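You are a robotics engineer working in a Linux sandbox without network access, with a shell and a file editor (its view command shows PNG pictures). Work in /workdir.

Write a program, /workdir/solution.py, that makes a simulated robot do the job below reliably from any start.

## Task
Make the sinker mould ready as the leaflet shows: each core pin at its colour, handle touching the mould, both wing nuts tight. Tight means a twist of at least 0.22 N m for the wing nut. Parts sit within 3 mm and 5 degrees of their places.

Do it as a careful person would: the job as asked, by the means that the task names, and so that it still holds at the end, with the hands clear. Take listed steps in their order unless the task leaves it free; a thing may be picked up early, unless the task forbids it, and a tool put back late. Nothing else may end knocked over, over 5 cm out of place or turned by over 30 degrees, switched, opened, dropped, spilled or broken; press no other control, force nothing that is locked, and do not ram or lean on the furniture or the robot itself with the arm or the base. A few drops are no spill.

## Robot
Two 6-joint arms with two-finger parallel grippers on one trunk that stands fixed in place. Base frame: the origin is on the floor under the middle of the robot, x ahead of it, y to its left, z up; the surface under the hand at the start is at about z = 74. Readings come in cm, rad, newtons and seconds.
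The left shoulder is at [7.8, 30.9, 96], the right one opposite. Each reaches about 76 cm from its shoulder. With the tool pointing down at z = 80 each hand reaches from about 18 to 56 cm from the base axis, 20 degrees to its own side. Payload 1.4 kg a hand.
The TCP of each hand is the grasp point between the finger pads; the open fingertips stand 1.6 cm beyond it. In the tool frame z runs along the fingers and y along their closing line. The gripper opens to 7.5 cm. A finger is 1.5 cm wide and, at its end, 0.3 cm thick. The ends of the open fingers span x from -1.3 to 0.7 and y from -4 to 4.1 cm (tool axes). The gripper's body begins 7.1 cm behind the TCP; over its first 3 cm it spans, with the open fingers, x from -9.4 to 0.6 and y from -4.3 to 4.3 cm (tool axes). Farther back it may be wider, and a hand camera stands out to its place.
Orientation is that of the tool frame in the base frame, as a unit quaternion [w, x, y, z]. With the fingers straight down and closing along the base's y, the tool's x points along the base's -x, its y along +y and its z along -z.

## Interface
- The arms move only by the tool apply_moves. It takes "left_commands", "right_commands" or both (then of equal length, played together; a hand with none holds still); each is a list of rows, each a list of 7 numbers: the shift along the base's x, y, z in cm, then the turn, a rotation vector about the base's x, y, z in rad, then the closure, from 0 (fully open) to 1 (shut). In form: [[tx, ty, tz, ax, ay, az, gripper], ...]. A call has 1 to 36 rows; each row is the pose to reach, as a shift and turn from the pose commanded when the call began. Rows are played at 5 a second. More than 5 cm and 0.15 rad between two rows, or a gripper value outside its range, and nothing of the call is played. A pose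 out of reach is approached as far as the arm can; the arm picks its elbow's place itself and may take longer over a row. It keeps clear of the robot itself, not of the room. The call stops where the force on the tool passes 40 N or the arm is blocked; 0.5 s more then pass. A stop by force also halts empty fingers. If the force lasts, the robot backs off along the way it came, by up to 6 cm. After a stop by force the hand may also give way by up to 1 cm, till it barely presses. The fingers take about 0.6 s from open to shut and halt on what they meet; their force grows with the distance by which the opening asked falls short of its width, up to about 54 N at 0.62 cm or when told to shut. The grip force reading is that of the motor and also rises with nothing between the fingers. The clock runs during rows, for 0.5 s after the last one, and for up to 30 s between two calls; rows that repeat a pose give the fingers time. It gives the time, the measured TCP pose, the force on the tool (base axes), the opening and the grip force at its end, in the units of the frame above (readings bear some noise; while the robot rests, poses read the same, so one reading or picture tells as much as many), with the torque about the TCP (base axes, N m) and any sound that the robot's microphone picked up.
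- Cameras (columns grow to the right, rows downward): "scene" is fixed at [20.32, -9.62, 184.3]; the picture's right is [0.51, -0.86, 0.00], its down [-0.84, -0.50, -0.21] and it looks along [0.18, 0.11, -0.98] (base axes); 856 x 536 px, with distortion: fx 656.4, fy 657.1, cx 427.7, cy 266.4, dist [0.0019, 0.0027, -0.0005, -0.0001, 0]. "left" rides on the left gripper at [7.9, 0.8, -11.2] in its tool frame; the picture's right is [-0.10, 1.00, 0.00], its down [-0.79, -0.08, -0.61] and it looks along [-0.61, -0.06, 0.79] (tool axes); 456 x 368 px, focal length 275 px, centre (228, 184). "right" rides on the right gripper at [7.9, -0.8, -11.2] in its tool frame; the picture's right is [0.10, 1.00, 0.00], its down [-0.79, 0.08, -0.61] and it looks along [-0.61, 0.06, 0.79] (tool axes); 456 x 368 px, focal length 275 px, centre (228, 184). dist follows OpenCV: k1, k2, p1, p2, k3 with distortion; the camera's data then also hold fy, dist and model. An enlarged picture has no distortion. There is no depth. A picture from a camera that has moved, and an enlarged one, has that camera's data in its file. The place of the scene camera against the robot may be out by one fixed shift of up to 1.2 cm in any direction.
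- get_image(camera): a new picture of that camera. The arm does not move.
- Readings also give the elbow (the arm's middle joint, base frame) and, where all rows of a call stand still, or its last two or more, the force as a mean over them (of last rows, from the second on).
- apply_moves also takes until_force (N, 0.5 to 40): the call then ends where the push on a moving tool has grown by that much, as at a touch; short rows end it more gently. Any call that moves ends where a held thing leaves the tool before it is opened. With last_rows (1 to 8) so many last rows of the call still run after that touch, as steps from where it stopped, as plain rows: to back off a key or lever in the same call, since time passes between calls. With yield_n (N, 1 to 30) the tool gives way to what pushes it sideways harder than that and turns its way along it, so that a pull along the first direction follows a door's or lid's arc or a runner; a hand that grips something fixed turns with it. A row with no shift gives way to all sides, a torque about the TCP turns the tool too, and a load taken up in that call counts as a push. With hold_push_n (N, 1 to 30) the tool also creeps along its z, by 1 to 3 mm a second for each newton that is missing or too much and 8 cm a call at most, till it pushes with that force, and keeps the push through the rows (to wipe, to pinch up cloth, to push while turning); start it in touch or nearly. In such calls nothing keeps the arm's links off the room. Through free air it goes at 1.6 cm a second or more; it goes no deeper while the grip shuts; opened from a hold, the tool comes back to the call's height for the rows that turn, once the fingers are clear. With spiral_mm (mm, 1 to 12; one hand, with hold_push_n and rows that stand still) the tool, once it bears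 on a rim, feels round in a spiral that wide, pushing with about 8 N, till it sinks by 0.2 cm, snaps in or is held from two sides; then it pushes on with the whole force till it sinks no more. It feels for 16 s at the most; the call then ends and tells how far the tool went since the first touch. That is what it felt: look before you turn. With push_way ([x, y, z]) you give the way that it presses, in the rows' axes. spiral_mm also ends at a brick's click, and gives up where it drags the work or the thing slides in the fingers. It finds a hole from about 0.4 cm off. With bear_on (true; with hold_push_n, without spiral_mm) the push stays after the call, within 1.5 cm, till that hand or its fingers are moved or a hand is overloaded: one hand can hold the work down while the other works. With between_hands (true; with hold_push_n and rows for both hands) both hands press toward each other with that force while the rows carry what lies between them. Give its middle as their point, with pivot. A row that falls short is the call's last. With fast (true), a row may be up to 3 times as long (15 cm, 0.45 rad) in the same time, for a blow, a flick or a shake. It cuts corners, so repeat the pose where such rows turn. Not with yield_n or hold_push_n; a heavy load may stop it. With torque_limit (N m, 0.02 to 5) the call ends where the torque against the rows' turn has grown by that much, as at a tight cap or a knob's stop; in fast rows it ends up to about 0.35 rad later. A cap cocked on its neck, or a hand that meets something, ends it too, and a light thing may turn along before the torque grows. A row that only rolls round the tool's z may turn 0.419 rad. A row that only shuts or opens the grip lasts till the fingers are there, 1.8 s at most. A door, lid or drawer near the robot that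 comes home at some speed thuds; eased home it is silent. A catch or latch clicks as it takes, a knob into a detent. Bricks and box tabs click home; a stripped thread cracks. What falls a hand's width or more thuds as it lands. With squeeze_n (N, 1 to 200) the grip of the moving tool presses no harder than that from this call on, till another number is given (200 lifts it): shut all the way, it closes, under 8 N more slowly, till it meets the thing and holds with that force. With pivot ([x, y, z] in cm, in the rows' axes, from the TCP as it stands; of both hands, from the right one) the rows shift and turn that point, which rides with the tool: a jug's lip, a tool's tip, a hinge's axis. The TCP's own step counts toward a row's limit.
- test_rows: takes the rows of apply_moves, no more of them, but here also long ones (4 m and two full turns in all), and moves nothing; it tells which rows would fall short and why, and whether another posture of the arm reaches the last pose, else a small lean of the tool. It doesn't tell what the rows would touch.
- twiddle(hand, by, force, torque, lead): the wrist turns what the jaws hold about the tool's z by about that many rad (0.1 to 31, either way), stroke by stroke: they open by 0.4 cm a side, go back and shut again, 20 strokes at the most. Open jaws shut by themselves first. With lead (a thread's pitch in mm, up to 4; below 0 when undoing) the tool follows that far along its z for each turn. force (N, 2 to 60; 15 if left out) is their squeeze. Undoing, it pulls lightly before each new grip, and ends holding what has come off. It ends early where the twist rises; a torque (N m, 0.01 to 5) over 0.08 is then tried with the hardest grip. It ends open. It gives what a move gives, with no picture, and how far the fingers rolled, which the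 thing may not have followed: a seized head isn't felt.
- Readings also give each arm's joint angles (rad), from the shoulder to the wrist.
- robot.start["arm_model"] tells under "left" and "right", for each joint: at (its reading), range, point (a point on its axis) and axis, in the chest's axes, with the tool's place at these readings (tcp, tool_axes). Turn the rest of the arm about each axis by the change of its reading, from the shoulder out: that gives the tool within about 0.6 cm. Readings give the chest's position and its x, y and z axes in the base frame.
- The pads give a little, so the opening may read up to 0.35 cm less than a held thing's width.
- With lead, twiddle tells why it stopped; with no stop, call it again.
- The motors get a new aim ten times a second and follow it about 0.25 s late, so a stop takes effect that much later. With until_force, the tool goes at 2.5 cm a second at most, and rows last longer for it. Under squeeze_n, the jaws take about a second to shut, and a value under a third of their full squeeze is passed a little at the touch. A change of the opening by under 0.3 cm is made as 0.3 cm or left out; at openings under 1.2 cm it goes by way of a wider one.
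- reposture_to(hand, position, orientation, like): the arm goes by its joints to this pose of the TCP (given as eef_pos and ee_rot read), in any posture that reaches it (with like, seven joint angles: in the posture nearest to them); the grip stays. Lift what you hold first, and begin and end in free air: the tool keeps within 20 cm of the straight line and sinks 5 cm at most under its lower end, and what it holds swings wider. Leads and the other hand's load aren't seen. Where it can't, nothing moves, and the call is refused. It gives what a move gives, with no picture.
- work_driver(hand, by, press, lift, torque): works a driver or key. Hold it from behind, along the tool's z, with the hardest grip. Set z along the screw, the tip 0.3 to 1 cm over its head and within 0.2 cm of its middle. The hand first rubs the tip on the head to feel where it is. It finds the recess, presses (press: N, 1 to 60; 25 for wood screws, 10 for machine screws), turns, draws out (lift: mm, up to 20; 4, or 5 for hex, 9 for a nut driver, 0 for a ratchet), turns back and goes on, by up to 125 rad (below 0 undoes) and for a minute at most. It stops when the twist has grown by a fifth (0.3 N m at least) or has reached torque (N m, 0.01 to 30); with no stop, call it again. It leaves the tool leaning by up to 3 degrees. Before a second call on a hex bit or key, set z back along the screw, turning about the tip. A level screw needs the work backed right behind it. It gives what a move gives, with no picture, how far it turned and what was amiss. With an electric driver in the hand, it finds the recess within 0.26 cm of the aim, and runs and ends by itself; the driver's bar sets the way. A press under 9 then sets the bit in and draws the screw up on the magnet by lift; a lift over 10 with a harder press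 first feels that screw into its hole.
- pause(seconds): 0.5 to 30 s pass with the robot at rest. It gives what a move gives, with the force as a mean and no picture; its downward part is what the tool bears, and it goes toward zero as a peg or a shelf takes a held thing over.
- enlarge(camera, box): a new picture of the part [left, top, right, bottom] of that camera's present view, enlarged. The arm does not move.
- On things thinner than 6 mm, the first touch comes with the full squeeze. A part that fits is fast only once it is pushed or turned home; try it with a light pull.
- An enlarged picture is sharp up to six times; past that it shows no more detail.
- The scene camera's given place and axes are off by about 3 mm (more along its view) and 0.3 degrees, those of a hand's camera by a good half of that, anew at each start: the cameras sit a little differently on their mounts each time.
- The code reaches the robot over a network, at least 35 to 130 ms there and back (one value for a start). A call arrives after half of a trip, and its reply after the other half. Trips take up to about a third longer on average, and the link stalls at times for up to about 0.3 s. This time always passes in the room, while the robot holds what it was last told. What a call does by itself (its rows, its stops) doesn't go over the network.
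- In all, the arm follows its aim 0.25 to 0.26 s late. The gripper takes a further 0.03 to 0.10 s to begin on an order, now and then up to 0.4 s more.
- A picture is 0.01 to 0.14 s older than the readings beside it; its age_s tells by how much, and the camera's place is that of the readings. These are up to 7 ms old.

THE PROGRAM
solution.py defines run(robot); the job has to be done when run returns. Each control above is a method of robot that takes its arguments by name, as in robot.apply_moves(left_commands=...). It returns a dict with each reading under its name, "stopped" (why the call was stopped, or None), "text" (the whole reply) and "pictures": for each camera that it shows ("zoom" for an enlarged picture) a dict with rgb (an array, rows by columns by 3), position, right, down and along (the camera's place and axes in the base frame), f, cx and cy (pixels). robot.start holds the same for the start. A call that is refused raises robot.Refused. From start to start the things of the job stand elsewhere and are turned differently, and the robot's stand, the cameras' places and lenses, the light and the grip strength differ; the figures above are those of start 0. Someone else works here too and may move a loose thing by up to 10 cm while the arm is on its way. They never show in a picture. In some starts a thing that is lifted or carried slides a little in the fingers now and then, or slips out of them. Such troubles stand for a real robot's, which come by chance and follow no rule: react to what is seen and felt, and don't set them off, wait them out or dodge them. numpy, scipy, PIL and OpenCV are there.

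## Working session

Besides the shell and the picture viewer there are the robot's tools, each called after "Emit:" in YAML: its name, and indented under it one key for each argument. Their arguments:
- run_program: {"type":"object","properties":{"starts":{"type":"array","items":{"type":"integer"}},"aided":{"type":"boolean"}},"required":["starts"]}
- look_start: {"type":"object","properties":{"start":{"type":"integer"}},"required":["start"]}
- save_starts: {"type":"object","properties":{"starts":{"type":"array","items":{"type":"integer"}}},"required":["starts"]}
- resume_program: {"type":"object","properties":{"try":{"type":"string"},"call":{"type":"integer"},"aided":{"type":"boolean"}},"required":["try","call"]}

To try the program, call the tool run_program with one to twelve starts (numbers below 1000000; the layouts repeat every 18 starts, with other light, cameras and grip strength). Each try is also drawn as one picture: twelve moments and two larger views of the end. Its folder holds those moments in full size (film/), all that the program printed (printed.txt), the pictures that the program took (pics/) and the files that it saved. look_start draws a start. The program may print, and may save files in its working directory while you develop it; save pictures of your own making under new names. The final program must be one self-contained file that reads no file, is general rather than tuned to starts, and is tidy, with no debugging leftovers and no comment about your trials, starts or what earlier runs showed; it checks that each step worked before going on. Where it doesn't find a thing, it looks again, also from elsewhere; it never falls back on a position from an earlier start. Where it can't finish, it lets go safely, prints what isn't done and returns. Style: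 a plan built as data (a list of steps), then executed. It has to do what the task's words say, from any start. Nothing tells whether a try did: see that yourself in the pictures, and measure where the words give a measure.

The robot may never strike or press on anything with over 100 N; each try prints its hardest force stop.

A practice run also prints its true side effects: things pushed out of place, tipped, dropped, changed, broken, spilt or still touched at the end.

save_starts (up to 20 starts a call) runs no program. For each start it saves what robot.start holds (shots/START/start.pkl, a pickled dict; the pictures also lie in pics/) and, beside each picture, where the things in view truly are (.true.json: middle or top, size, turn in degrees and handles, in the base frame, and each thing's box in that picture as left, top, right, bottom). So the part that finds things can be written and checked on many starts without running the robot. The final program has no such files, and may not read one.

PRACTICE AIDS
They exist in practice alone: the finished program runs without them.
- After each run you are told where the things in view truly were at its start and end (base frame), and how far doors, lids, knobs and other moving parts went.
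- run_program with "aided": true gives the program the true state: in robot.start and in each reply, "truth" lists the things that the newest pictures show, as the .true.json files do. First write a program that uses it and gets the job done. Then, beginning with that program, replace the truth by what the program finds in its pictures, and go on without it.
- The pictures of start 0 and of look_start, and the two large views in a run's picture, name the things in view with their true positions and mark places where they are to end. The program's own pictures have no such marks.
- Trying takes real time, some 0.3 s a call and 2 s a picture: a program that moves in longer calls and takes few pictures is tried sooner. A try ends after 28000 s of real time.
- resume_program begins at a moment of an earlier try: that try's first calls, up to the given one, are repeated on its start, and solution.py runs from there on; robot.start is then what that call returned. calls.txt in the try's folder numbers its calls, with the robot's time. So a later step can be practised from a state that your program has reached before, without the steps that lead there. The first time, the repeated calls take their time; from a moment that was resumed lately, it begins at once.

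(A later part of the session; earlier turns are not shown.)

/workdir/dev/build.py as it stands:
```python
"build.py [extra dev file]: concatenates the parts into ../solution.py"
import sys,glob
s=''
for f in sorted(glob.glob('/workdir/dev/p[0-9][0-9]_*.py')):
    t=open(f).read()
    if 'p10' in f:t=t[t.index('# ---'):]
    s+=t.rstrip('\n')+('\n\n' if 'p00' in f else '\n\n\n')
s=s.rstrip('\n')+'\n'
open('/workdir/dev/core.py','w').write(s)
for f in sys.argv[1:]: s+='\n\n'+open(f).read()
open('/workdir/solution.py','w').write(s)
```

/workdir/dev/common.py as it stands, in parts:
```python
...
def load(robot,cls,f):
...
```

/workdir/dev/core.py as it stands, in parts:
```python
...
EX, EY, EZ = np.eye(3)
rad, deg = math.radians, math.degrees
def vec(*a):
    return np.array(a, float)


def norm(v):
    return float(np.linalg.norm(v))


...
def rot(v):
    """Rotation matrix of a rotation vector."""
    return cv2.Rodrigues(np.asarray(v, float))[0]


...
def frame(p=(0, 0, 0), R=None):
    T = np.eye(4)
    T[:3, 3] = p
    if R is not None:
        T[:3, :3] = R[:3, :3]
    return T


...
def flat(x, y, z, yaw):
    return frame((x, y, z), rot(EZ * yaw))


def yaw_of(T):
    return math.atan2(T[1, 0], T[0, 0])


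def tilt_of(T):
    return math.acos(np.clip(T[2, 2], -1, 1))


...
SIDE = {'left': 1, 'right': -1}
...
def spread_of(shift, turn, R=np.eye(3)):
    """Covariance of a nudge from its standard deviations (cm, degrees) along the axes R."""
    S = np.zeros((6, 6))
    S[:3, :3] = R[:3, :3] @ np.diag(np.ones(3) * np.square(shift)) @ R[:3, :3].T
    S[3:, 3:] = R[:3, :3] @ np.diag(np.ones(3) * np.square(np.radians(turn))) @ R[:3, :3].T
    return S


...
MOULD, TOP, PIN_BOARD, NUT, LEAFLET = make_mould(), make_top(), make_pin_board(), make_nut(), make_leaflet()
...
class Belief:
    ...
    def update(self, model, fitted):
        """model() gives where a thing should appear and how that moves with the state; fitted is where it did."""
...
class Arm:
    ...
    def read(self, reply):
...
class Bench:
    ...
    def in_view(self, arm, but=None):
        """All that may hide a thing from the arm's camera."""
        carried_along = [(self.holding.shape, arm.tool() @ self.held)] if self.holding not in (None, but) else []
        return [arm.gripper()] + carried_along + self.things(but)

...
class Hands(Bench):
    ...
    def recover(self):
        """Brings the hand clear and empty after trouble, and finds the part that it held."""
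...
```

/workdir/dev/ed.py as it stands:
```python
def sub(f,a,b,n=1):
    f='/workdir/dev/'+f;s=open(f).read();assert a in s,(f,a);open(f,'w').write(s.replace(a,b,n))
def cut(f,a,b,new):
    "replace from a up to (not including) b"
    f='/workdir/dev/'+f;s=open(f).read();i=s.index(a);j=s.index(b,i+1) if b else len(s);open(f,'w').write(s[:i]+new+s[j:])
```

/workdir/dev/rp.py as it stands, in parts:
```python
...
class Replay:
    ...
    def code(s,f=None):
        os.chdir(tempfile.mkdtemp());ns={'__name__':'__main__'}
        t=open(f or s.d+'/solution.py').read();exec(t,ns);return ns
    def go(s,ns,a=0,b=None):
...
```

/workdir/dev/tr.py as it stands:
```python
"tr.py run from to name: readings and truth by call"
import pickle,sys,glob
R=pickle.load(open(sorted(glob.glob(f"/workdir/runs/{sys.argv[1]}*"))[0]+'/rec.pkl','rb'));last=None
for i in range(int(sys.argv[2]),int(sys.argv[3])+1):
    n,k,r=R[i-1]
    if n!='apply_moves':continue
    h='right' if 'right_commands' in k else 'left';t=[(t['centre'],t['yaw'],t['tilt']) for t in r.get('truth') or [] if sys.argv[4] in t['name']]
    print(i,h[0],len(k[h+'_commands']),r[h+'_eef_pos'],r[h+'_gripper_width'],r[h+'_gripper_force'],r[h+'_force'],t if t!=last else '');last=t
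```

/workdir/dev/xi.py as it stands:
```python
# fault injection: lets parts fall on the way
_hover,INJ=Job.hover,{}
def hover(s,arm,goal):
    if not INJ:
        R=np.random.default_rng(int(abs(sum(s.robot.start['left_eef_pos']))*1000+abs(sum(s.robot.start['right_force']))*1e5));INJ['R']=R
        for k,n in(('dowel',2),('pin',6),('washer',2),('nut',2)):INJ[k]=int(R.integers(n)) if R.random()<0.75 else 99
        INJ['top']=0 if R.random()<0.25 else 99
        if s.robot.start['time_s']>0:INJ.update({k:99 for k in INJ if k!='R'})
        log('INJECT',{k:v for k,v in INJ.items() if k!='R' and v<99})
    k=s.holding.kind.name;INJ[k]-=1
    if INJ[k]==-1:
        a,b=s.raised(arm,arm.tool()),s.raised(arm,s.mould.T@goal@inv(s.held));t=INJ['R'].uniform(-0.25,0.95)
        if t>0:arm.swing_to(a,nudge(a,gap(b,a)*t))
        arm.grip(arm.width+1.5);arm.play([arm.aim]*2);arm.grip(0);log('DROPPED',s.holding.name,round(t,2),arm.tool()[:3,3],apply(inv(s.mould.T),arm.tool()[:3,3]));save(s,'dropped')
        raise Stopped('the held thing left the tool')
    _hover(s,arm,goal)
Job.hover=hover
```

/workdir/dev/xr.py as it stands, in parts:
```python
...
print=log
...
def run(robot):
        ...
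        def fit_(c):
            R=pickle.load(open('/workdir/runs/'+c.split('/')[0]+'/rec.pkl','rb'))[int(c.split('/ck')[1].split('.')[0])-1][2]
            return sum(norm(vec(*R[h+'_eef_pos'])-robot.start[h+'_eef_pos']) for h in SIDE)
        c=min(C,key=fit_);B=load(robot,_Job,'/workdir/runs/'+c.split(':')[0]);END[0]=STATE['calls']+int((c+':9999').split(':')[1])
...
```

Emit:
resume_program:
  try: "048_start147"
  call: 632
  aided: true

```text
start 147: the program crashed; ended at 859 s after 0 calls; force stops 0; side effects: none; picture: runs/049_start147/film.png
truly, at the start (base frame, cm): sinker mould middle [44.0, -5.6, 77.1], turned -92.0 degrees; blue core pin middle [47.9, 30.2, 76.8], turned -95.0 degrees; red core pin middle [48.3, 33.8, 76.8], turned -95.0 degrees; yellow core pin middle [48.6, 37.4, 76.8], turned -95.0 degrees; red core pin middle [46.9, 19.5, 76.8], turned -95.0 degrees; blue core pin middle [47.6, 26.6, 76.8], turned -95.0 degrees; yellow core pin middle [47.3, 23.0, 76.8], turned -95.0 degrees; brass dowel middle [56.6, 31.6, 76.6], turned 85.0 degrees; brass dowel middle [60.7, 5.6, 75.4], turned 153.0 degrees; mould top middle [58.2, -38.5, 76.9], turned -99.0 degrees; thick washer middle [50.9, -27.2, 76.1], turned 81.0 degrees; thick washer middle [50.1, -32.1, 76.1], turned 81.0 degrees; wing nut middle [36.3, -36.3, 75.0], turned -153.0 degrees; wing nut middle [45.7, -51.4, 75.3], turned 81.0 degrees; pin board middle [49.1, 28.3, 75.5], turned -95.0 degrees; clamp board middle [53.7, -37.8, 75.2], turned -99.0 degrees
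truly, at the end (base frame, cm): sinker mould middle [44.0, -5.6, 77.1], turned -92.0 degrees; blue core pin middle [35.6, 17.0, 74.7], turned -101.0 degrees; red core pin middle [44.9, -7.2, 77.0], turned -92.0 degrees; yellow core pin middle [48.6, 37.4, 76.8], turned -95.0 degrees; red core pin middle [45.1, -1.2, 77.0], turned -92.0 degrees; blue core pin middle [45.3, 1.8, 77.0], turned -93.0 degrees; yellow core pin middle [45.0, -4.2, 77.0], turned -92.0 degrees; brass dowel middle [48.1, 4.0, 76.8], turned 77.0 degrees; brass dowel middle [47.3, -15.6, 76.8], turned -104.0 degrees; mould top middle [58.2, -38.5, 76.9], turned -99.0 degrees; thick washer middle [51.0, -27.2, 76.1], turned 78.0 degrees; thick washer middle [50.1, -32.1, 76.1], turned 81.0 degrees; wing nut middle [36.3, -36.3, 75.0], turned -153.0 degrees; wing nut middle [45.7, -51.4, 75.3], turned 81.0 degrees; clamp board middle [53.7, -37.8, 75.2], turned -99.0 degrees; leaflet middle [78.0, -5.7, 87.3], turned -95.0 degrees
Traceback (most recent call last):
  File "solution.py", line 2672, in run
    c=min(C,key=fit_);B=load(robot,_Job,'/workdir/runs/'+c.split(':')[0]);END[0]=STATE['calls']+int((c+':9999').split(':')[1])
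  File "solution.py", line 2671, in fit_
    return sum(norm(vec(*R[h+'_eef_pos'])-robot.start[h+'_eef_pos']) for h in SIDE)
  File "solution.py", line 2671, in <genexpr>
    return sum(norm(vec(*R[h+'_eef_pos'])-robot.start[h+'_eef_pos']) for h in SIDE)
                         ~^^^^^^^^^^^^^^
KeyError: 'left_eef_pos'
```

Emit:
resume_program:
  try: "048_start148"
  call: 301
  aided: true

```text
start 148: the program crashed; ended at 507 s after 0 calls; force stops 0; side effects: none; picture: runs/050_start148/film.png
truly, at the start (base frame, cm): sinker mould middle [44.4, -5.5, 77.1], turned -99.0 degrees; blue core pin middle [46.9, 25.6, 76.8], turned -87.0 degrees; red core pin middle [46.7, 29.2, 76.8], turned -87.0 degrees; yellow core pin middle [46.5, 32.8, 76.8], turned -87.0 degrees; red core pin middle [47.5, 14.8, 76.8], turned -87.0 degrees; blue core pin middle [47.1, 22.0, 76.8], turned -87.0 degrees; yellow core pin middle [47.3, 18.4, 76.8], turned -87.0 degrees; brass dowel middle [55.3, 28.3, 76.6], turned 93.0 degrees; brass dowel middle [40.8, 12.1, 76.6], turned -24.0 degrees; mould top middle [57.9, -39.8, 76.9], turned -93.0 degrees; thick washer middle [49.5, -29.2, 76.1], turned 87.0 degrees; thick washer middle [49.2, -34.2, 76.1], turned 87.0 degrees; wing nut middle [39.5, -38.7, 75.0], turned 76.0 degrees; wing nut middle [50.1, -49.3, 76.2], turned 41.0 degrees; pin board middle [48.3, 23.9, 75.5], turned -87.0 degrees; clamp board middle [53.4, -39.5, 75.2], turned -93.0 degrees
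truly, at the end (base frame, cm): sinker mould middle [44.4, -5.5, 77.1], turned -99.0 degrees; blue core pin middle [46.9, 25.6, 76.8], turned -87.0 degrees; red core pin middle [46.7, 29.2, 76.8], turned -87.0 degrees; yellow core pin middle [46.5, 32.8, 76.8], turned -87.0 degrees; red core pin middle [47.5, 14.8, 76.8], turned -87.0 degrees; blue core pin middle [47.1, 22.0, 76.8], turned -87.0 degrees; yellow core pin middle [47.3, 18.4, 76.8], turned -87.0 degrees; brass dowel middle [32.9, -0.2, 74.5], turned 44.0 degrees; brass dowel middle [49.5, 3.7, 76.8], turned -3.0 degrees; mould top middle [57.9, -39.8, 76.9], turned -93.0 degrees; thick washer middle [49.5, -29.2, 76.1], turned 87.0 degrees; thick washer middle [49.2, -34.2, 76.1], turned 87.0 degrees; wing nut middle [39.5, -38.7, 75.0], turned 76.0 degrees; wing nut middle [50.1, -49.3, 76.2], turned 41.0 degrees; clamp board middle [53.4, -39.5, 75.2], turned -93.0 degrees; pin board middle [48.3, 23.9, 75.5], turned -87.0 degrees
Traceback (most recent call last):
  File "solution.py", line 2672, in run
    c=min(C,key=fit_);B=load(robot,_Job,'/workdir/runs/'+c.split(':')[0]);END[0]=STATE['calls']+int((c+':9999').split(':')[1])
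  File "solution.py", line 2671, in fit_
    return sum(norm(vec(*R[h+'_eef_pos'])-robot.start[h+'_eef_pos']) for h in SIDE)
  File "solution.py", line 2671, in <genexpr>
    return sum(norm(vec(*R[h+'_eef_pos'])-robot.start[h+'_eef_pos']) for h in SIDE)
                         ~^^^^^^^^^^^^^^
KeyError: 'left_eef_pos'
```

Emit:
resume_program:
  try: "048_start151"
  call: 258
  aided: true

```text
start 151: the program crashed; ended at 385 s after 0 calls; force stops 0; side effects: none; picture: runs/051_start151/film.png
truly, at the start (base frame, cm): sinker mould middle [49.8, -0.6, 77.1], turned -83.0 degrees; blue core pin middle [57.3, 35.3, 76.8], turned -94.0 degrees; red core pin middle [57.5, 38.9, 76.8], turned -94.0 degrees; yellow core pin middle [57.8, 42.5, 76.8], turned -94.0 degrees; red core pin middle [56.6, 24.6, 76.8], turned -94.0 degrees; blue core pin middle [57.1, 31.7, 76.8], turned -94.0 degrees; yellow core pin middle [56.8, 28.2, 76.8], turned -94.0 degrees; brass dowel middle [65.9, 36.9, 76.6], turned 86.0 degrees; brass dowel middle [62.4, 45.1, 76.6], turned -152.0 degrees; mould top middle [61.6, -33.3, 76.9], turned -86.0 degrees; thick washer middle [51.9, -23.9, 76.1], turned 94.0 degrees; thick washer middle [52.3, -28.9, 76.1], turned 94.0 degrees; wing nut middle [42.9, -33.9, 75.0], turned -44.0 degrees; wing nut middle [51.7, -41.3, 76.2], turned 143.0 degrees; clamp board middle [57.1, -33.6, 75.2], turned -86.0 degrees; pin board middle [58.5, 33.4, 75.5], turned -94.0 degrees
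truly, at the end (base frame, cm): sinker mould middle [43.7, -1.1, 77.1], turned -83.0 degrees; blue core pin middle [57.3, 35.3, 76.8], turned -94.0 degrees; red core pin middle [57.5, 38.9, 76.8], turned -94.0 degrees; yellow core pin middle [57.8, 42.5, 76.8], turned -94.0 degrees; red core pin middle [56.6, 24.6, 76.8], turned -94.0 degrees; blue core pin middle [57.1, 31.7, 76.8], turned -94.0 degrees; yellow core pin middle [56.8, 28.2, 76.8], turned -94.0 degrees; brass dowel middle [55.3, 13.8, 74.5], turned 65.0 degrees; brass dowel middle [46.1, 9.1, 76.8], turned 139.0 degrees; mould top middle [61.6, -33.3, 76.9], turned -86.0 degrees; thick washer middle [51.9, -23.9, 76.1], turned 94.0 degrees; thick washer middle [52.3, -28.9, 76.1], turned 94.0 degrees; wing nut middle [42.9, -33.9, 75.0], turned -44.0 degrees; wing nut middle [51.7, -41.3, 76.2], turned 143.0 degrees; pin board middle [58.5, 33.4, 75.5], turned -94.0 degrees; leaflet middle [83.3, 0.3, 87.3], turned -89.0 degrees
Traceback (most recent call last):
  File "solution.py", line 2672, in run
    c=min(C,key=fit_);B=load(robot,_Job,'/workdir/runs/'+c.split(':')[0]);END[0]=STATE['calls']+int((c+':9999').split(':')[1])
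  File "solution.py", line 2671, in fit_
    return sum(norm(vec(*R[h+'_eef_pos'])-robot.start[h+'_eef_pos']) for h in SIDE)
  File "solution.py", line 2671, in <genexpr>
    return sum(norm(vec(*R[h+'_eef_pos'])-robot.start[h+'_eef_pos']) for h in SIDE)
                         ~^^^^^^^^^^^^^^
KeyError: 'left_eef_pos'
```

Emit:
resume_program:
  try: "048_start152"
  call: 733
  aided: true

```text
start 152: the program crashed; ended at 994 s after 0 calls; force stops 0; side effects: none; picture: runs/052_start152/film.png
truly, at the start (base frame, cm): sinker mould middle [54.5, 4.5, 77.1], turned -93.0 degrees; blue core pin middle [53.5, 39.1, 76.8], turned -88.0 degrees; red core pin middle [53.4, 42.7, 76.8], turned -88.0 degrees; yellow core pin middle [53.3, 46.3, 76.8], turned -88.0 degrees; red core pin middle [53.8, 28.3, 76.8], turned -88.0 degrees; blue core pin middle [53.6, 35.5, 76.8], turned -88.0 degrees; yellow core pin middle [53.7, 31.9, 76.8], turned -88.0 degrees; brass dowel middle [61.9, 41.6, 76.6], turned 92.0 degrees; brass dowel middle [64.6, 9.2, 75.4], turned -52.0 degrees; mould top middle [56.1, -27.7, 76.9], turned -65.0 degrees; thick washer middle [43.7, -22.5, 76.1], turned 115.0 degrees; thick washer middle [45.9, -27.0, 76.1], turned 115.0 degrees; wing nut middle [47.5, -32.9, 76.2], turned -54.0 degrees; wing nut middle [52.3, -47.3, 74.8], turned -170.0 degrees; clamp board middle [52.1, -29.6, 75.2], turned -65.0 degrees; pin board middle [54.9, 37.4, 75.5], turned -88.0 degrees
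truly, at the end (base frame, cm): sinker mould middle [43.4, 5.2, 77.1], turned -93.0 degrees; blue core pin middle [44.7, 12.6, 77.0], turned -93.0 degrees; red core pin middle [44.5, 9.6, 77.0], turned -93.0 degrees; yellow core pin middle [44.0, -2.3, 77.0], turned -93.0 degrees; red core pin middle [44.2, 3.6, 77.0], turned -92.0 degrees; blue core pin middle [44.1, 0.7, 77.0], turned -93.0 degrees; yellow core pin middle [44.4, 6.7, 77.0], turned -93.0 degrees; brass dowel middle [47.6, 14.8, 76.8], turned 76.0 degrees; brass dowel middle [46.6, -4.7, 76.8], turned 9.0 degrees; mould top middle [37.8, 2.6, 76.6], turned -93.0 degrees; thick washer middle [45.9, -27.0, 76.1], turned 115.0 degrees; wing nut middle [47.5, -32.9, 76.2], turned -54.0 degrees; clamp board middle [52.1, -29.6, 75.2], turned -65.0 degrees; pin board middle [54.8, 37.4, 75.5], turned -88.0 degrees; leaflet middle [82.0, 6.3, 87.3], turned -93.0 degrees
Traceback (most recent call last):
  File "solution.py", line 2672, in run
    c=min(C,key=fit_);B=load(robot,_Job,'/workdir/runs/'+c.split(':')[0]);END[0]=STATE['calls']+int((c+':9999').split(':')[1])
  File "solution.py", line 2671, in fit_
    return sum(norm(vec(*R[h+'_eef_pos'])-robot.start[h+'_eef_pos']) for h in SIDE)
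  File "solution.py", line 2671, in <genexpr>
    return sum(norm(vec(*R[h+'_eef_pos'])-robot.start[h+'_eef_pos']) for h in SIDE)
                         ~^^^^^^^^^^^^^^
KeyError: 'left_eef_pos'
```

```bash
cd /workdir/dev; python - <<'E'
import pickle
for r,c in(('147',632),('148',301),('151',258),('152',733)):
    R=pickle.load(open(f'/workdir/runs/048_start{r}/rec.pkl','rb'))[c-1];print(R[0],[k for k in R[2]][:8],R[2].get('time_s'))
    import glob;s=pickle.load(open(glob.glob(f'/workdir/runs/0[45][9012]_start{r}')[0]+'/start.pkl','rb'));print([k for k in s][:8],s.get('time_s'))
E
cat > e.py <<'E'
from ed import *
sub('xr.py',"return sum(norm(vec(*R[h+'_eef_pos'])-robot.start[h+'_eef_pos']) for h in SIDE)","return abs(R['time_s']-robot.start['time_s'])")
E
./r e.py;python build.py xr.py xi.py
```

```text
enlarge ['stopped', '1.48 times; it has an f, cx and cy of its own', 'truth'] None
['stopped', 'text', 'time_s', 'left_eef_pos', 'left_ee_rot', 'left_force', 'left_wrist_torque', 'left_gripper_width'] 858.9
get_image ['stopped', 'taken', 'truth'] None
['stopped', 'text', 'time_s', 'left_eef_pos', 'left_ee_rot', 'left_force', 'left_wrist_torque', 'left_gripper_width'] 506.7
enlarge ['stopped', '4.43 times; it has an f, cx and cy of its own', 'truth'] None
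['stopped', 'text', 'time_s', 'left_eef_pos', 'left_ee_rot', 'left_force', 'left_wrist_torque', 'left_gripper_width'] 384.8
apply_moves ['stopped', 'time_s', 'left_eef_pos', 'left_ee_rot', 'left_force', 'left_mean force', 'left_wrist_torque', 'left_gripper_width'] 993.9
['stopped', 'text', 'time_s', 'left_eef_pos', 'left_ee_rot', 'left_force', 'left_mean force', 'left_wrist_torque'] 993.9
```

```bash
cd /workdir/dev; cat > e.py <<'E'
from ed import *
sub('xr.py',"""            R=pickle.load(open('/workdir/runs/'+c.split('/')[0]+'/rec.pkl','rb'))[int(c.split('/ck')[1].split('.')[0])-1][2]
""","""            R=[r[2] for r in pickle.load(open('/workdir/runs/'+c.split('/')[0]+'/rec.pkl','rb'))[:int(c.split('/ck')[1].split('.')[0])] if 'time_s' in r[2]][-1]
""")
sub('xr.py',"return abs(R['time_s']-robot.start['time_s'])","return sum(norm(vec(*R[h+'_eef_pos'])-robot.start[h+'_eef_pos']) for h in SIDE)")
E
./r e.py;python build.py xr.py xi.py; grep -n "def fit_" -A5 xr.py
```

```text
48:        def fit_(c):
49-            R=[r[2] for r in pickle.load(open('/workdir/runs/'+c.split('/')[0]+'/rec.pkl','rb'))[:int(c.split('/ck')[1].split('.')[0])] if 'time_s' in r[2]][-1]
50-            return sum(norm(vec(*R[h+'_eef_pos'])-robot.start[h+'_eef_pos']) for h in SIDE)
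51-        c=min(C,key=fit_);B=load(robot,_Job,'/workdir/runs/'+c.split(':')[0]);END[0]=STATE['calls']+int((c+':9999').split(':')[1])
52-        class M(type):
53-            def __call__(c,r):return B
```

Emit:
resume_program:
  try: "048_start147"
  call: 632
  aided: true

```text
start 147: the program ran to its end; ended at 972 s after 92 calls; force stops 0; side effects: none; picture: runs/053_start147/film.png
truly, at the start (base frame, cm): sinker mould middle [44.0, -5.6, 77.1], turned -92.0 degrees; blue core pin middle [47.9, 30.2, 76.8], turned -95.0 degrees; red core pin middle [48.3, 33.8, 76.8], turned -95.0 degrees; yellow core pin middle [48.6, 37.4, 76.8], turned -95.0 degrees; red core pin middle [46.9, 19.5, 76.8], turned -95.0 degrees; blue core pin middle [47.6, 26.6, 76.8], turned -95.0 degrees; yellow core pin middle [47.3, 23.0, 76.8], turned -95.0 degrees; brass dowel middle [56.6, 31.6, 76.6], turned 85.0 degrees; brass dowel middle [60.7, 5.6, 75.4], turned 153.0 degrees; mould top middle [58.2, -38.5, 76.9], turned -99.0 degrees; thick washer middle [50.9, -27.2, 76.1], turned 81.0 degrees; thick washer middle [50.1, -32.1, 76.1], turned 81.0 degrees; wing nut middle [36.3, -36.3, 75.0], turned -153.0 degrees; wing nut middle [45.7, -51.4, 75.3], turned 81.0 degrees; pin board middle [49.1, 28.3, 75.5], turned -95.0 degrees; clamp board middle [53.7, -37.8, 75.2], turned -99.0 degrees
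truly, at the end (base frame, cm): sinker mould middle [44.0, -5.6, 77.1], turned -92.0 degrees; blue core pin middle [44.7, -10.2, 77.0], turned 87.0 degrees; red core pin middle [44.9, -7.2, 77.0], turned -92.0 degrees; yellow core pin middle [48.6, 37.4, 76.8], turned -95.0 degrees; red core pin middle [45.1, -1.2, 77.0], turned -92.0 degrees; blue core pin middle [45.3, 1.8, 77.0], turned -93.0 degrees; yellow core pin middle [45.0, -4.2, 77.0], turned -92.0 degrees; brass dowel middle [48.1, 4.0, 76.8], turned 77.0 degrees; brass dowel middle [47.3, -15.6, 76.8], turned -104.0 degrees; mould top middle [58.2, -38.5, 76.9], turned -99.0 degrees; thick washer middle [51.0, -27.2, 76.1], turned 78.0 degrees; thick washer middle [50.1, -32.1, 76.1], turned 81.0 degrees; wing nut middle [36.3, -36.3, 75.0], turned -153.0 degrees; wing nut middle [45.7, -51.4, 75.3], turned 81.0 degrees; clamp board middle [53.7, -37.8, 75.2], turned -99.0 degrees; leaflet middle [78.0, -5.7, 87.3], turned -95.0 degrees
~~~~~~~~~~~~^^^^^^
  File "solution.py", line 2565, in carry_out
    self.clear_mould(step)
    ~~~~~~~~~~~~~~~~^^^^^^
  File "solution.py", line 2656, in uncover
    if STATE['calls']>END[0]:raise RuntimeError('enough')
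                             ^^^^^^^^^^^^^^^^^^^^^^^^^^^^
RuntimeError: enough

calls 724 real 64 s cpu 12
```

Emit:
resume_program:
  try: "048_start148"
  call: 301
  aided: true

```text
start 148: the program ran to its end; ended at 646 s after 101 calls; force stops 0; side effects: none; picture: runs/054_start148/film.png
truly, at the start (base frame, cm): sinker mould middle [44.4, -5.5, 77.1], turned -99.0 degrees; blue core pin middle [46.9, 25.6, 76.8], turned -87.0 degrees; red core pin middle [46.7, 29.2, 76.8], turned -87.0 degrees; yellow core pin middle [46.5, 32.8, 76.8], turned -87.0 degrees; red core pin middle [47.5, 14.8, 76.8], turned -87.0 degrees; blue core pin middle [47.1, 22.0, 76.8], turned -87.0 degrees; yellow core pin middle [47.3, 18.4, 76.8], turned -87.0 degrees; brass dowel middle [55.3, 28.3, 76.6], turned 93.0 degrees; brass dowel middle [40.8, 12.1, 76.6], turned -24.0 degrees; mould top middle [57.9, -39.8, 76.9], turned -93.0 degrees; thick washer middle [49.5, -29.2, 76.1], turned 87.0 degrees; thick washer middle [49.2, -34.2, 76.1], turned 87.0 degrees; wing nut middle [39.5, -38.7, 75.0], turned 76.0 degrees; wing nut middle [50.1, -49.3, 76.2], turned 41.0 degrees; pin board middle [48.3, 23.9, 75.5], turned -87.0 degrees; clamp board middle [53.4, -39.5, 75.2], turned -93.0 degrees
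truly, at the end (base frame, cm): sinker mould middle [44.4, -5.5, 77.1], turned -99.0 degrees; blue core pin middle [46.9, 25.6, 76.8], turned -87.0 degrees; red core pin middle [46.7, 29.2, 76.8], turned -87.0 degrees; yellow core pin middle [46.5, 32.8, 76.8], turned -87.0 degrees; red core pin middle [47.5, 14.8, 76.8], turned -87.0 degrees; blue core pin middle [47.1, 22.0, 76.8], turned -87.0 degrees; yellow core pin middle [47.3, 18.4, 76.8], turned -87.0 degrees; brass dowel middle [46.5, -15.7, 76.8], turned -133.0 degrees; brass dowel middle [49.5, 3.7, 76.8], turned -3.0 degrees; mould top middle [57.9, -39.8, 76.9], turned -93.0 degrees; thick washer middle [49.5, -29.2, 76.1], turned 87.0 degrees; thick washer middle [49.2, -34.2, 76.1], turned 87.0 degrees; wing nut middle [39.5, -38.7, 75.0], turned 76.0 degrees; wing nut middle [50.1, -49.3, 76.2], turned 41.0 degrees; clamp board middle [53.4, -39.5, 75.2], turned -93.0 degrees; leaflet middle [77.1, -5.5, 87.3], turned -96.0 degrees
~~~~~~~~~~~~^^^^^^
  File "solution.py", line 2565, in carry_out
    self.clear_mould(step)
    ~~~~~~~~~~~~~~~~^^^^^^
  File "solution.py", line 2656, in uncover
    if STATE['calls']>END[0]:raise RuntimeError('enough')
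                             ^^^^^^^^^^^^^^^^^^^^^^^^^^^^
RuntimeError: enough

calls 402 real 67 s cpu 18
```

Emit:
resume_program:
  try: "048_start151"
  call: 258
  aided: true

```text
start 151: the program ran to its end; ended at 560 s after 151 calls; force stops 0; side effects: none; picture: runs/055_start151/film.png
truly, at the start (base frame, cm): sinker mould middle [49.8, -0.6, 77.1], turned -83.0 degrees; blue core pin middle [57.3, 35.3, 76.8], turned -94.0 degrees; red core pin middle [57.5, 38.9, 76.8], turned -94.0 degrees; yellow core pin middle [57.8, 42.5, 76.8], turned -94.0 degrees; red core pin middle [56.6, 24.6, 76.8], turned -94.0 degrees; blue core pin middle [57.1, 31.7, 76.8], turned -94.0 degrees; yellow core pin middle [56.8, 28.2, 76.8], turned -94.0 degrees; brass dowel middle [65.9, 36.9, 76.6], turned 86.0 degrees; brass dowel middle [62.4, 45.1, 76.6], turned -152.0 degrees; mould top middle [61.6, -33.3, 76.9], turned -86.0 degrees; thick washer middle [51.9, -23.9, 76.1], turned 94.0 degrees; thick washer middle [52.3, -28.9, 76.1], turned 94.0 degrees; wing nut middle [42.9, -33.9, 75.0], turned -44.0 degrees; wing nut middle [51.7, -41.3, 76.2], turned 143.0 degrees; clamp board middle [57.1, -33.6, 75.2], turned -86.0 degrees; pin board middle [58.5, 33.4, 75.5], turned -94.0 degrees
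truly, at the end (base frame, cm): sinker mould middle [43.7, -1.1, 77.1], turned -83.0 degrees; blue core pin middle [57.3, 35.3, 76.8], turned -94.0 degrees; red core pin middle [56.6, 24.6, 76.8], turned -94.0 degrees; blue core pin middle [43.6, 6.5, 77.0], turned -82.0 degrees; yellow core pin middle [56.8, 28.2, 76.8], turned -94.0 degrees; brass dowel middle [48.6, -10.3, 76.8], turned -72.0 degrees; brass dowel middle [46.1, 9.1, 76.8], turned 139.0 degrees; mould top middle [61.6, -33.3, 76.9], turned -86.0 degrees; thick washer middle [51.9, -23.9, 76.1], turned 94.0 degrees; thick washer middle [52.3, -28.9, 76.1], turned 94.0 degrees; wing nut middle [42.9, -33.9, 75.0], turned -44.0 degrees; wing nut middle [51.7, -41.3, 76.2], turned 143.0 degrees; pin board middle [58.5, 33.4, 75.5], turned -94.0 degrees; clamp board middle [57.1, -33.6, 75.2], turned -86.0 degrees; leaflet middle [83.3, 0.3, 87.3], turned -89.0 degrees
~~~~~~~~~~~~^^^^^^
  File "solution.py", line 2565, in carry_out
    self.clear_mould(step)
    ~~~~~~~~~~~~~~~~^^^^^^
  File "solution.py", line 2656, in uncover
    if STATE['calls']>END[0]:raise RuntimeError('enough')
                             ^^^^^^^^^^^^^^^^^^^^^^^^^^^^
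RuntimeError: enough

calls 409 real 89 s cpu 11
```

Emit:
resume_program:
  try: "048_start152"
  call: 733
  aided: true

```text
start 152: the program ran to its end; ended at 1450 s after 262 calls; force stops 0; side effects: none; picture: runs/056_start152/film.png
truly, at the start (base frame, cm): sinker mould middle [54.5, 4.5, 77.1], turned -93.0 degrees; blue core pin middle [53.5, 39.1, 76.8], turned -88.0 degrees; red core pin middle [53.4, 42.7, 76.8], turned -88.0 degrees; yellow core pin middle [53.3, 46.3, 76.8], turned -88.0 degrees; red core pin middle [53.8, 28.3, 76.8], turned -88.0 degrees; blue core pin middle [53.6, 35.5, 76.8], turned -88.0 degrees; yellow core pin middle [53.7, 31.9, 76.8], turned -88.0 degrees; brass dowel middle [61.9, 41.6, 76.6], turned 92.0 degrees; brass dowel middle [64.6, 9.2, 75.4], turned -52.0 degrees; mould top middle [56.1, -27.7, 76.9], turned -65.0 degrees; thick washer middle [43.7, -22.5, 76.1], turned 115.0 degrees; thick washer middle [45.9, -27.0, 76.1], turned 115.0 degrees; wing nut middle [47.5, -32.9, 76.2], turned -54.0 degrees; wing nut middle [52.3, -47.3, 74.8], turned -170.0 degrees; clamp board middle [52.1, -29.6, 75.2], turned -65.0 degrees; pin board middle [54.9, 37.4, 75.5], turned -88.0 degrees
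truly, at the end (base frame, cm): sinker mould middle [43.4, 5.2, 77.1], turned -93.0 degrees; blue core pin middle [44.7, 12.6, 77.0], turned -93.0 degrees; red core pin middle [44.5, 9.6, 77.0], turned -93.0 degrees; yellow core pin middle [44.0, -2.3, 77.0], turned -93.0 degrees; red core pin middle [44.2, 3.6, 77.0], turned -92.0 degrees; blue core pin middle [44.1, 0.7, 77.0], turned -93.0 degrees; yellow core pin middle [44.4, 6.7, 77.0], turned -93.0 degrees; brass dowel middle [47.6, 14.8, 76.8], turned 76.0 degrees; brass dowel middle [46.6, -4.7, 76.8], turned 9.0 degrees; mould top middle [37.8, 2.6, 76.6], turned -93.0 degrees; thick washer middle [43.7, -22.5, 76.1], turned 115.0 degrees; thick washer middle [45.9, -27.0, 76.1], turned 115.0 degrees; wing nut middle [47.5, -32.9, 76.2], turned -54.0 degrees; wing nut middle [52.3, -47.3, 74.8], turned -170.0 degrees; pin board middle [54.8, 37.4, 75.5], turned -88.0 degrees; clamp board middle [52.1, -29.6, 75.2], turned -65.0 degrees
~~~~~~~~~~~~^^^^^^
  File "solution.py", line 2565, in carry_out
    self.clear_mould(step)
    ~~~~~~~~~~~~~~~~^^^^^^
  File "solution.py", line 2656, in uncover
    if STATE['calls']>END[0]:raise RuntimeError('enough')
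                             ^^^^^^^^^^^^^^^^^^^^^^^^^^^^
RuntimeError: enough

calls 995 real 202 s cpu 57
```

```bash
cd /workdir/dev; for r in 054 055 056; do ./S $r | grep -v -E "UNSETT|Error|Traceback" | cut -c1-200; done
```

```text
== 054_start148 402 calls 67s
  301:rd 
   (set_d1) 
  364 INJECT {}
   402:mw 
== 055_start151 409 calls 89s
  258:rd (set_d1) 
  311 INJECT {}
   341:mw 341:1 409:2 
== 056_start152 995 calls 202s
  (rec12) 
  971 top on the mould: not as it should be: blue pin in groove 1; red pin in groove 2
   (rec2) 995:1 
```

```bash
cd /workdir/dev; grep recognise ../runs/056*/log.txt | cut -c1-120; ./r tr.py 048_start152 733 737 top | cut -c1-200; cat > t40.py <<'E'
import rp,builtins,numpy as np,math,sys
R=rp.Replay('048_start152');ns=R.code();B=ns['Bench'];new={'__name__':'x'};exec(open('/workdir/dev/core.py').read(),new)
g=B.guesses;globals().update({k:ns[k] for k in('frame','rot','EX','EZ','rad','deg','flat','spread_of','TOP','tilt_of','yaw_of','apply','gap')})
def guesses(s,arm,point,names):
    view,G=g(s,arm,point,names);G2=new['Bench'].guesses(s,arm,point,names)[1]
    builtins.print(R.i,point.round(1),len(G),len(G2))
    for n,T in G2[:12:2][:2]+G2[12:]:builtins.print('   guess',T[:3,3].round(1),round(deg(yaw_of(T))),round(deg(tilt_of(T))))
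    others=s.in_view(arm)
    for tilt in(0,12,22,30):
        T=flat(38.3,2.6,76.6,rad(-93))@frame(R=rot(EX*rad(tilt)))@frame((0,0,-.7));f=ns['_sight'](view,others,TOP,T,spread_of(1,15),1.3)
        builtins.print('  true',tilt,round(f.quality,2),f.count,f.T[:3,3].round(1),round(deg(tilt_of(f.T))))
    return view,G
B.guesses=guesses
R.go(ns,733,750) if 0 else None
R.i=733;R.end=750
import pickle,__main__
__main__.__dict__.update({k:v for k,v in ns.items() if isinstance(v,type)})
R.start=pickle.load(open(R.d+'/start.pkl','rb'));J=ns['load'](R,ns['Job'],R.d+'/ck733.pkl')
try:J.recover()
except rp.End:pass
E
./r t40.py 2>&1 | tail -50
```

```text
[761 21s] recognise [41.86 12.63 77.  ] -> None cpu 1.9
[771 31s] recognise [43.43 12.51 75.08] -> None cpu 1.8
[785 41s] recognise [43.42 12.09 74.69] -> None cpu 1.2
[801 52s] recognise [43.35 14.58 74.68] -> None cpu 1.1
[819 67s] recognise [43.39 11.95 75.46] -> None cpu 1.7
[837 80s] recognise [43.16 14.67 74.69] -> None cpu 1.2
[853 89s] recognise [41.72  9.67 77.  ] -> None cpu 1.4
[863 96s] recognise [43.37  9.84 75.69] -> None cpu 1.4
[879 108s] recognise [43.28  9.01 74.98] -> None cpu 0.7
[895 119s] recognise [43.21 11.72 74.67] -> None cpu 1.1
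[913 136s] recognise [43.29  8.75 75.18] -> None cpu 1.3
[931 149s] recognise [43.11 11.47 74.69] -> None cpu 1.2
[987 185s] recognise [ 30.   -17.99  76.54] -> None cpu 7.5
[995 202s] recognise [38.09  2.09 74.77] -> ('top', array([38.05,  2.43, 76.73]), 52, -93) cpu 7.2
733 l 3 [37.62, 3.11, 85.43] 0.0 43.3 [1.0, -0.4, -2.2] [([37.8, 2.6, 76.6], -93.0, 52)]
734 l 1 [37.63, 3.09, 85.39] 0.0 43.5 [0.1, 1.0, -0.2] 
735 l 3 [37.66, 3.12, 85.38] 1.41 0.0 [2.3, -2.1, 0.1] 
736 l 8 [37.69, 3.08, 88.44] 1.41 0.1 [0.7, 0.0, -0.7] 
739 [37.7  2.6 74. ] 6 12
   guess [39.   2.2 74. ] -96 0
   guess [39.   2.2 74. ] 84 0
  true 0 0.65 252 [38.7  2.5 76. ] 34
  true 12 0.61 235 [38.8  2.6 75.9] 32
  true 22 0.65 250 [38.7  2.5 76.1] 35
  true 30 0.64 249 [38.7  2.5 76.2] 35
741 [37.7  2.6 74. ] 6 12
   guess [46.2  1.4 74. ] -92 0
   guess [46.2  1.4 74. ] 88 0
  true 0 0.5 189 [37.8  2.6 75.7] 15
  true 12 0.68 164 [38.6  1.9 76.2] 36
  true 22 0.68 167 [38.6  2.  76.3] 37
  true 30 0.69 164 [38.6  2.  76.5] 37
747 [38.1  2.2 74.8] 6 12
   guess [39.   2.2 74.8] -96 0
   guess [39.   2.2 74.8] 84 0
  true 0 0.97 410 [38.7  2.5 76.3] 52
  true 12 0.97 410 [38.7  2.5 76.3] 52
  true 22 0.97 410 [38.7  2.5 76.3] 52
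  true 30 0.97 410 [38.7  2.5 76.3] 52
749 [38.1  2.2 74.8] 6 12
   guess [46.2  1.4 74.8] -96 0
   guess [46.2  1.4 74.8] 84 0
  true 0 0.62 283 [38.7  2.4 74.3] 7
  true 12 0.62 147 [38.4  2.7 74.9] 1
  true 22 0.73 195 [38.7  3.2 76.5] 38
  true 30 0.68 187 [38.7  2.  76.5] 38
replay ends at 750 get_image
```

```bash
cd /workdir/dev; sed -i "s/R.random()<0.25 else 99/R.random()<0.0 else 99/" xi.py; python build.py xr.py xi.py
```

```text
(no output)
```

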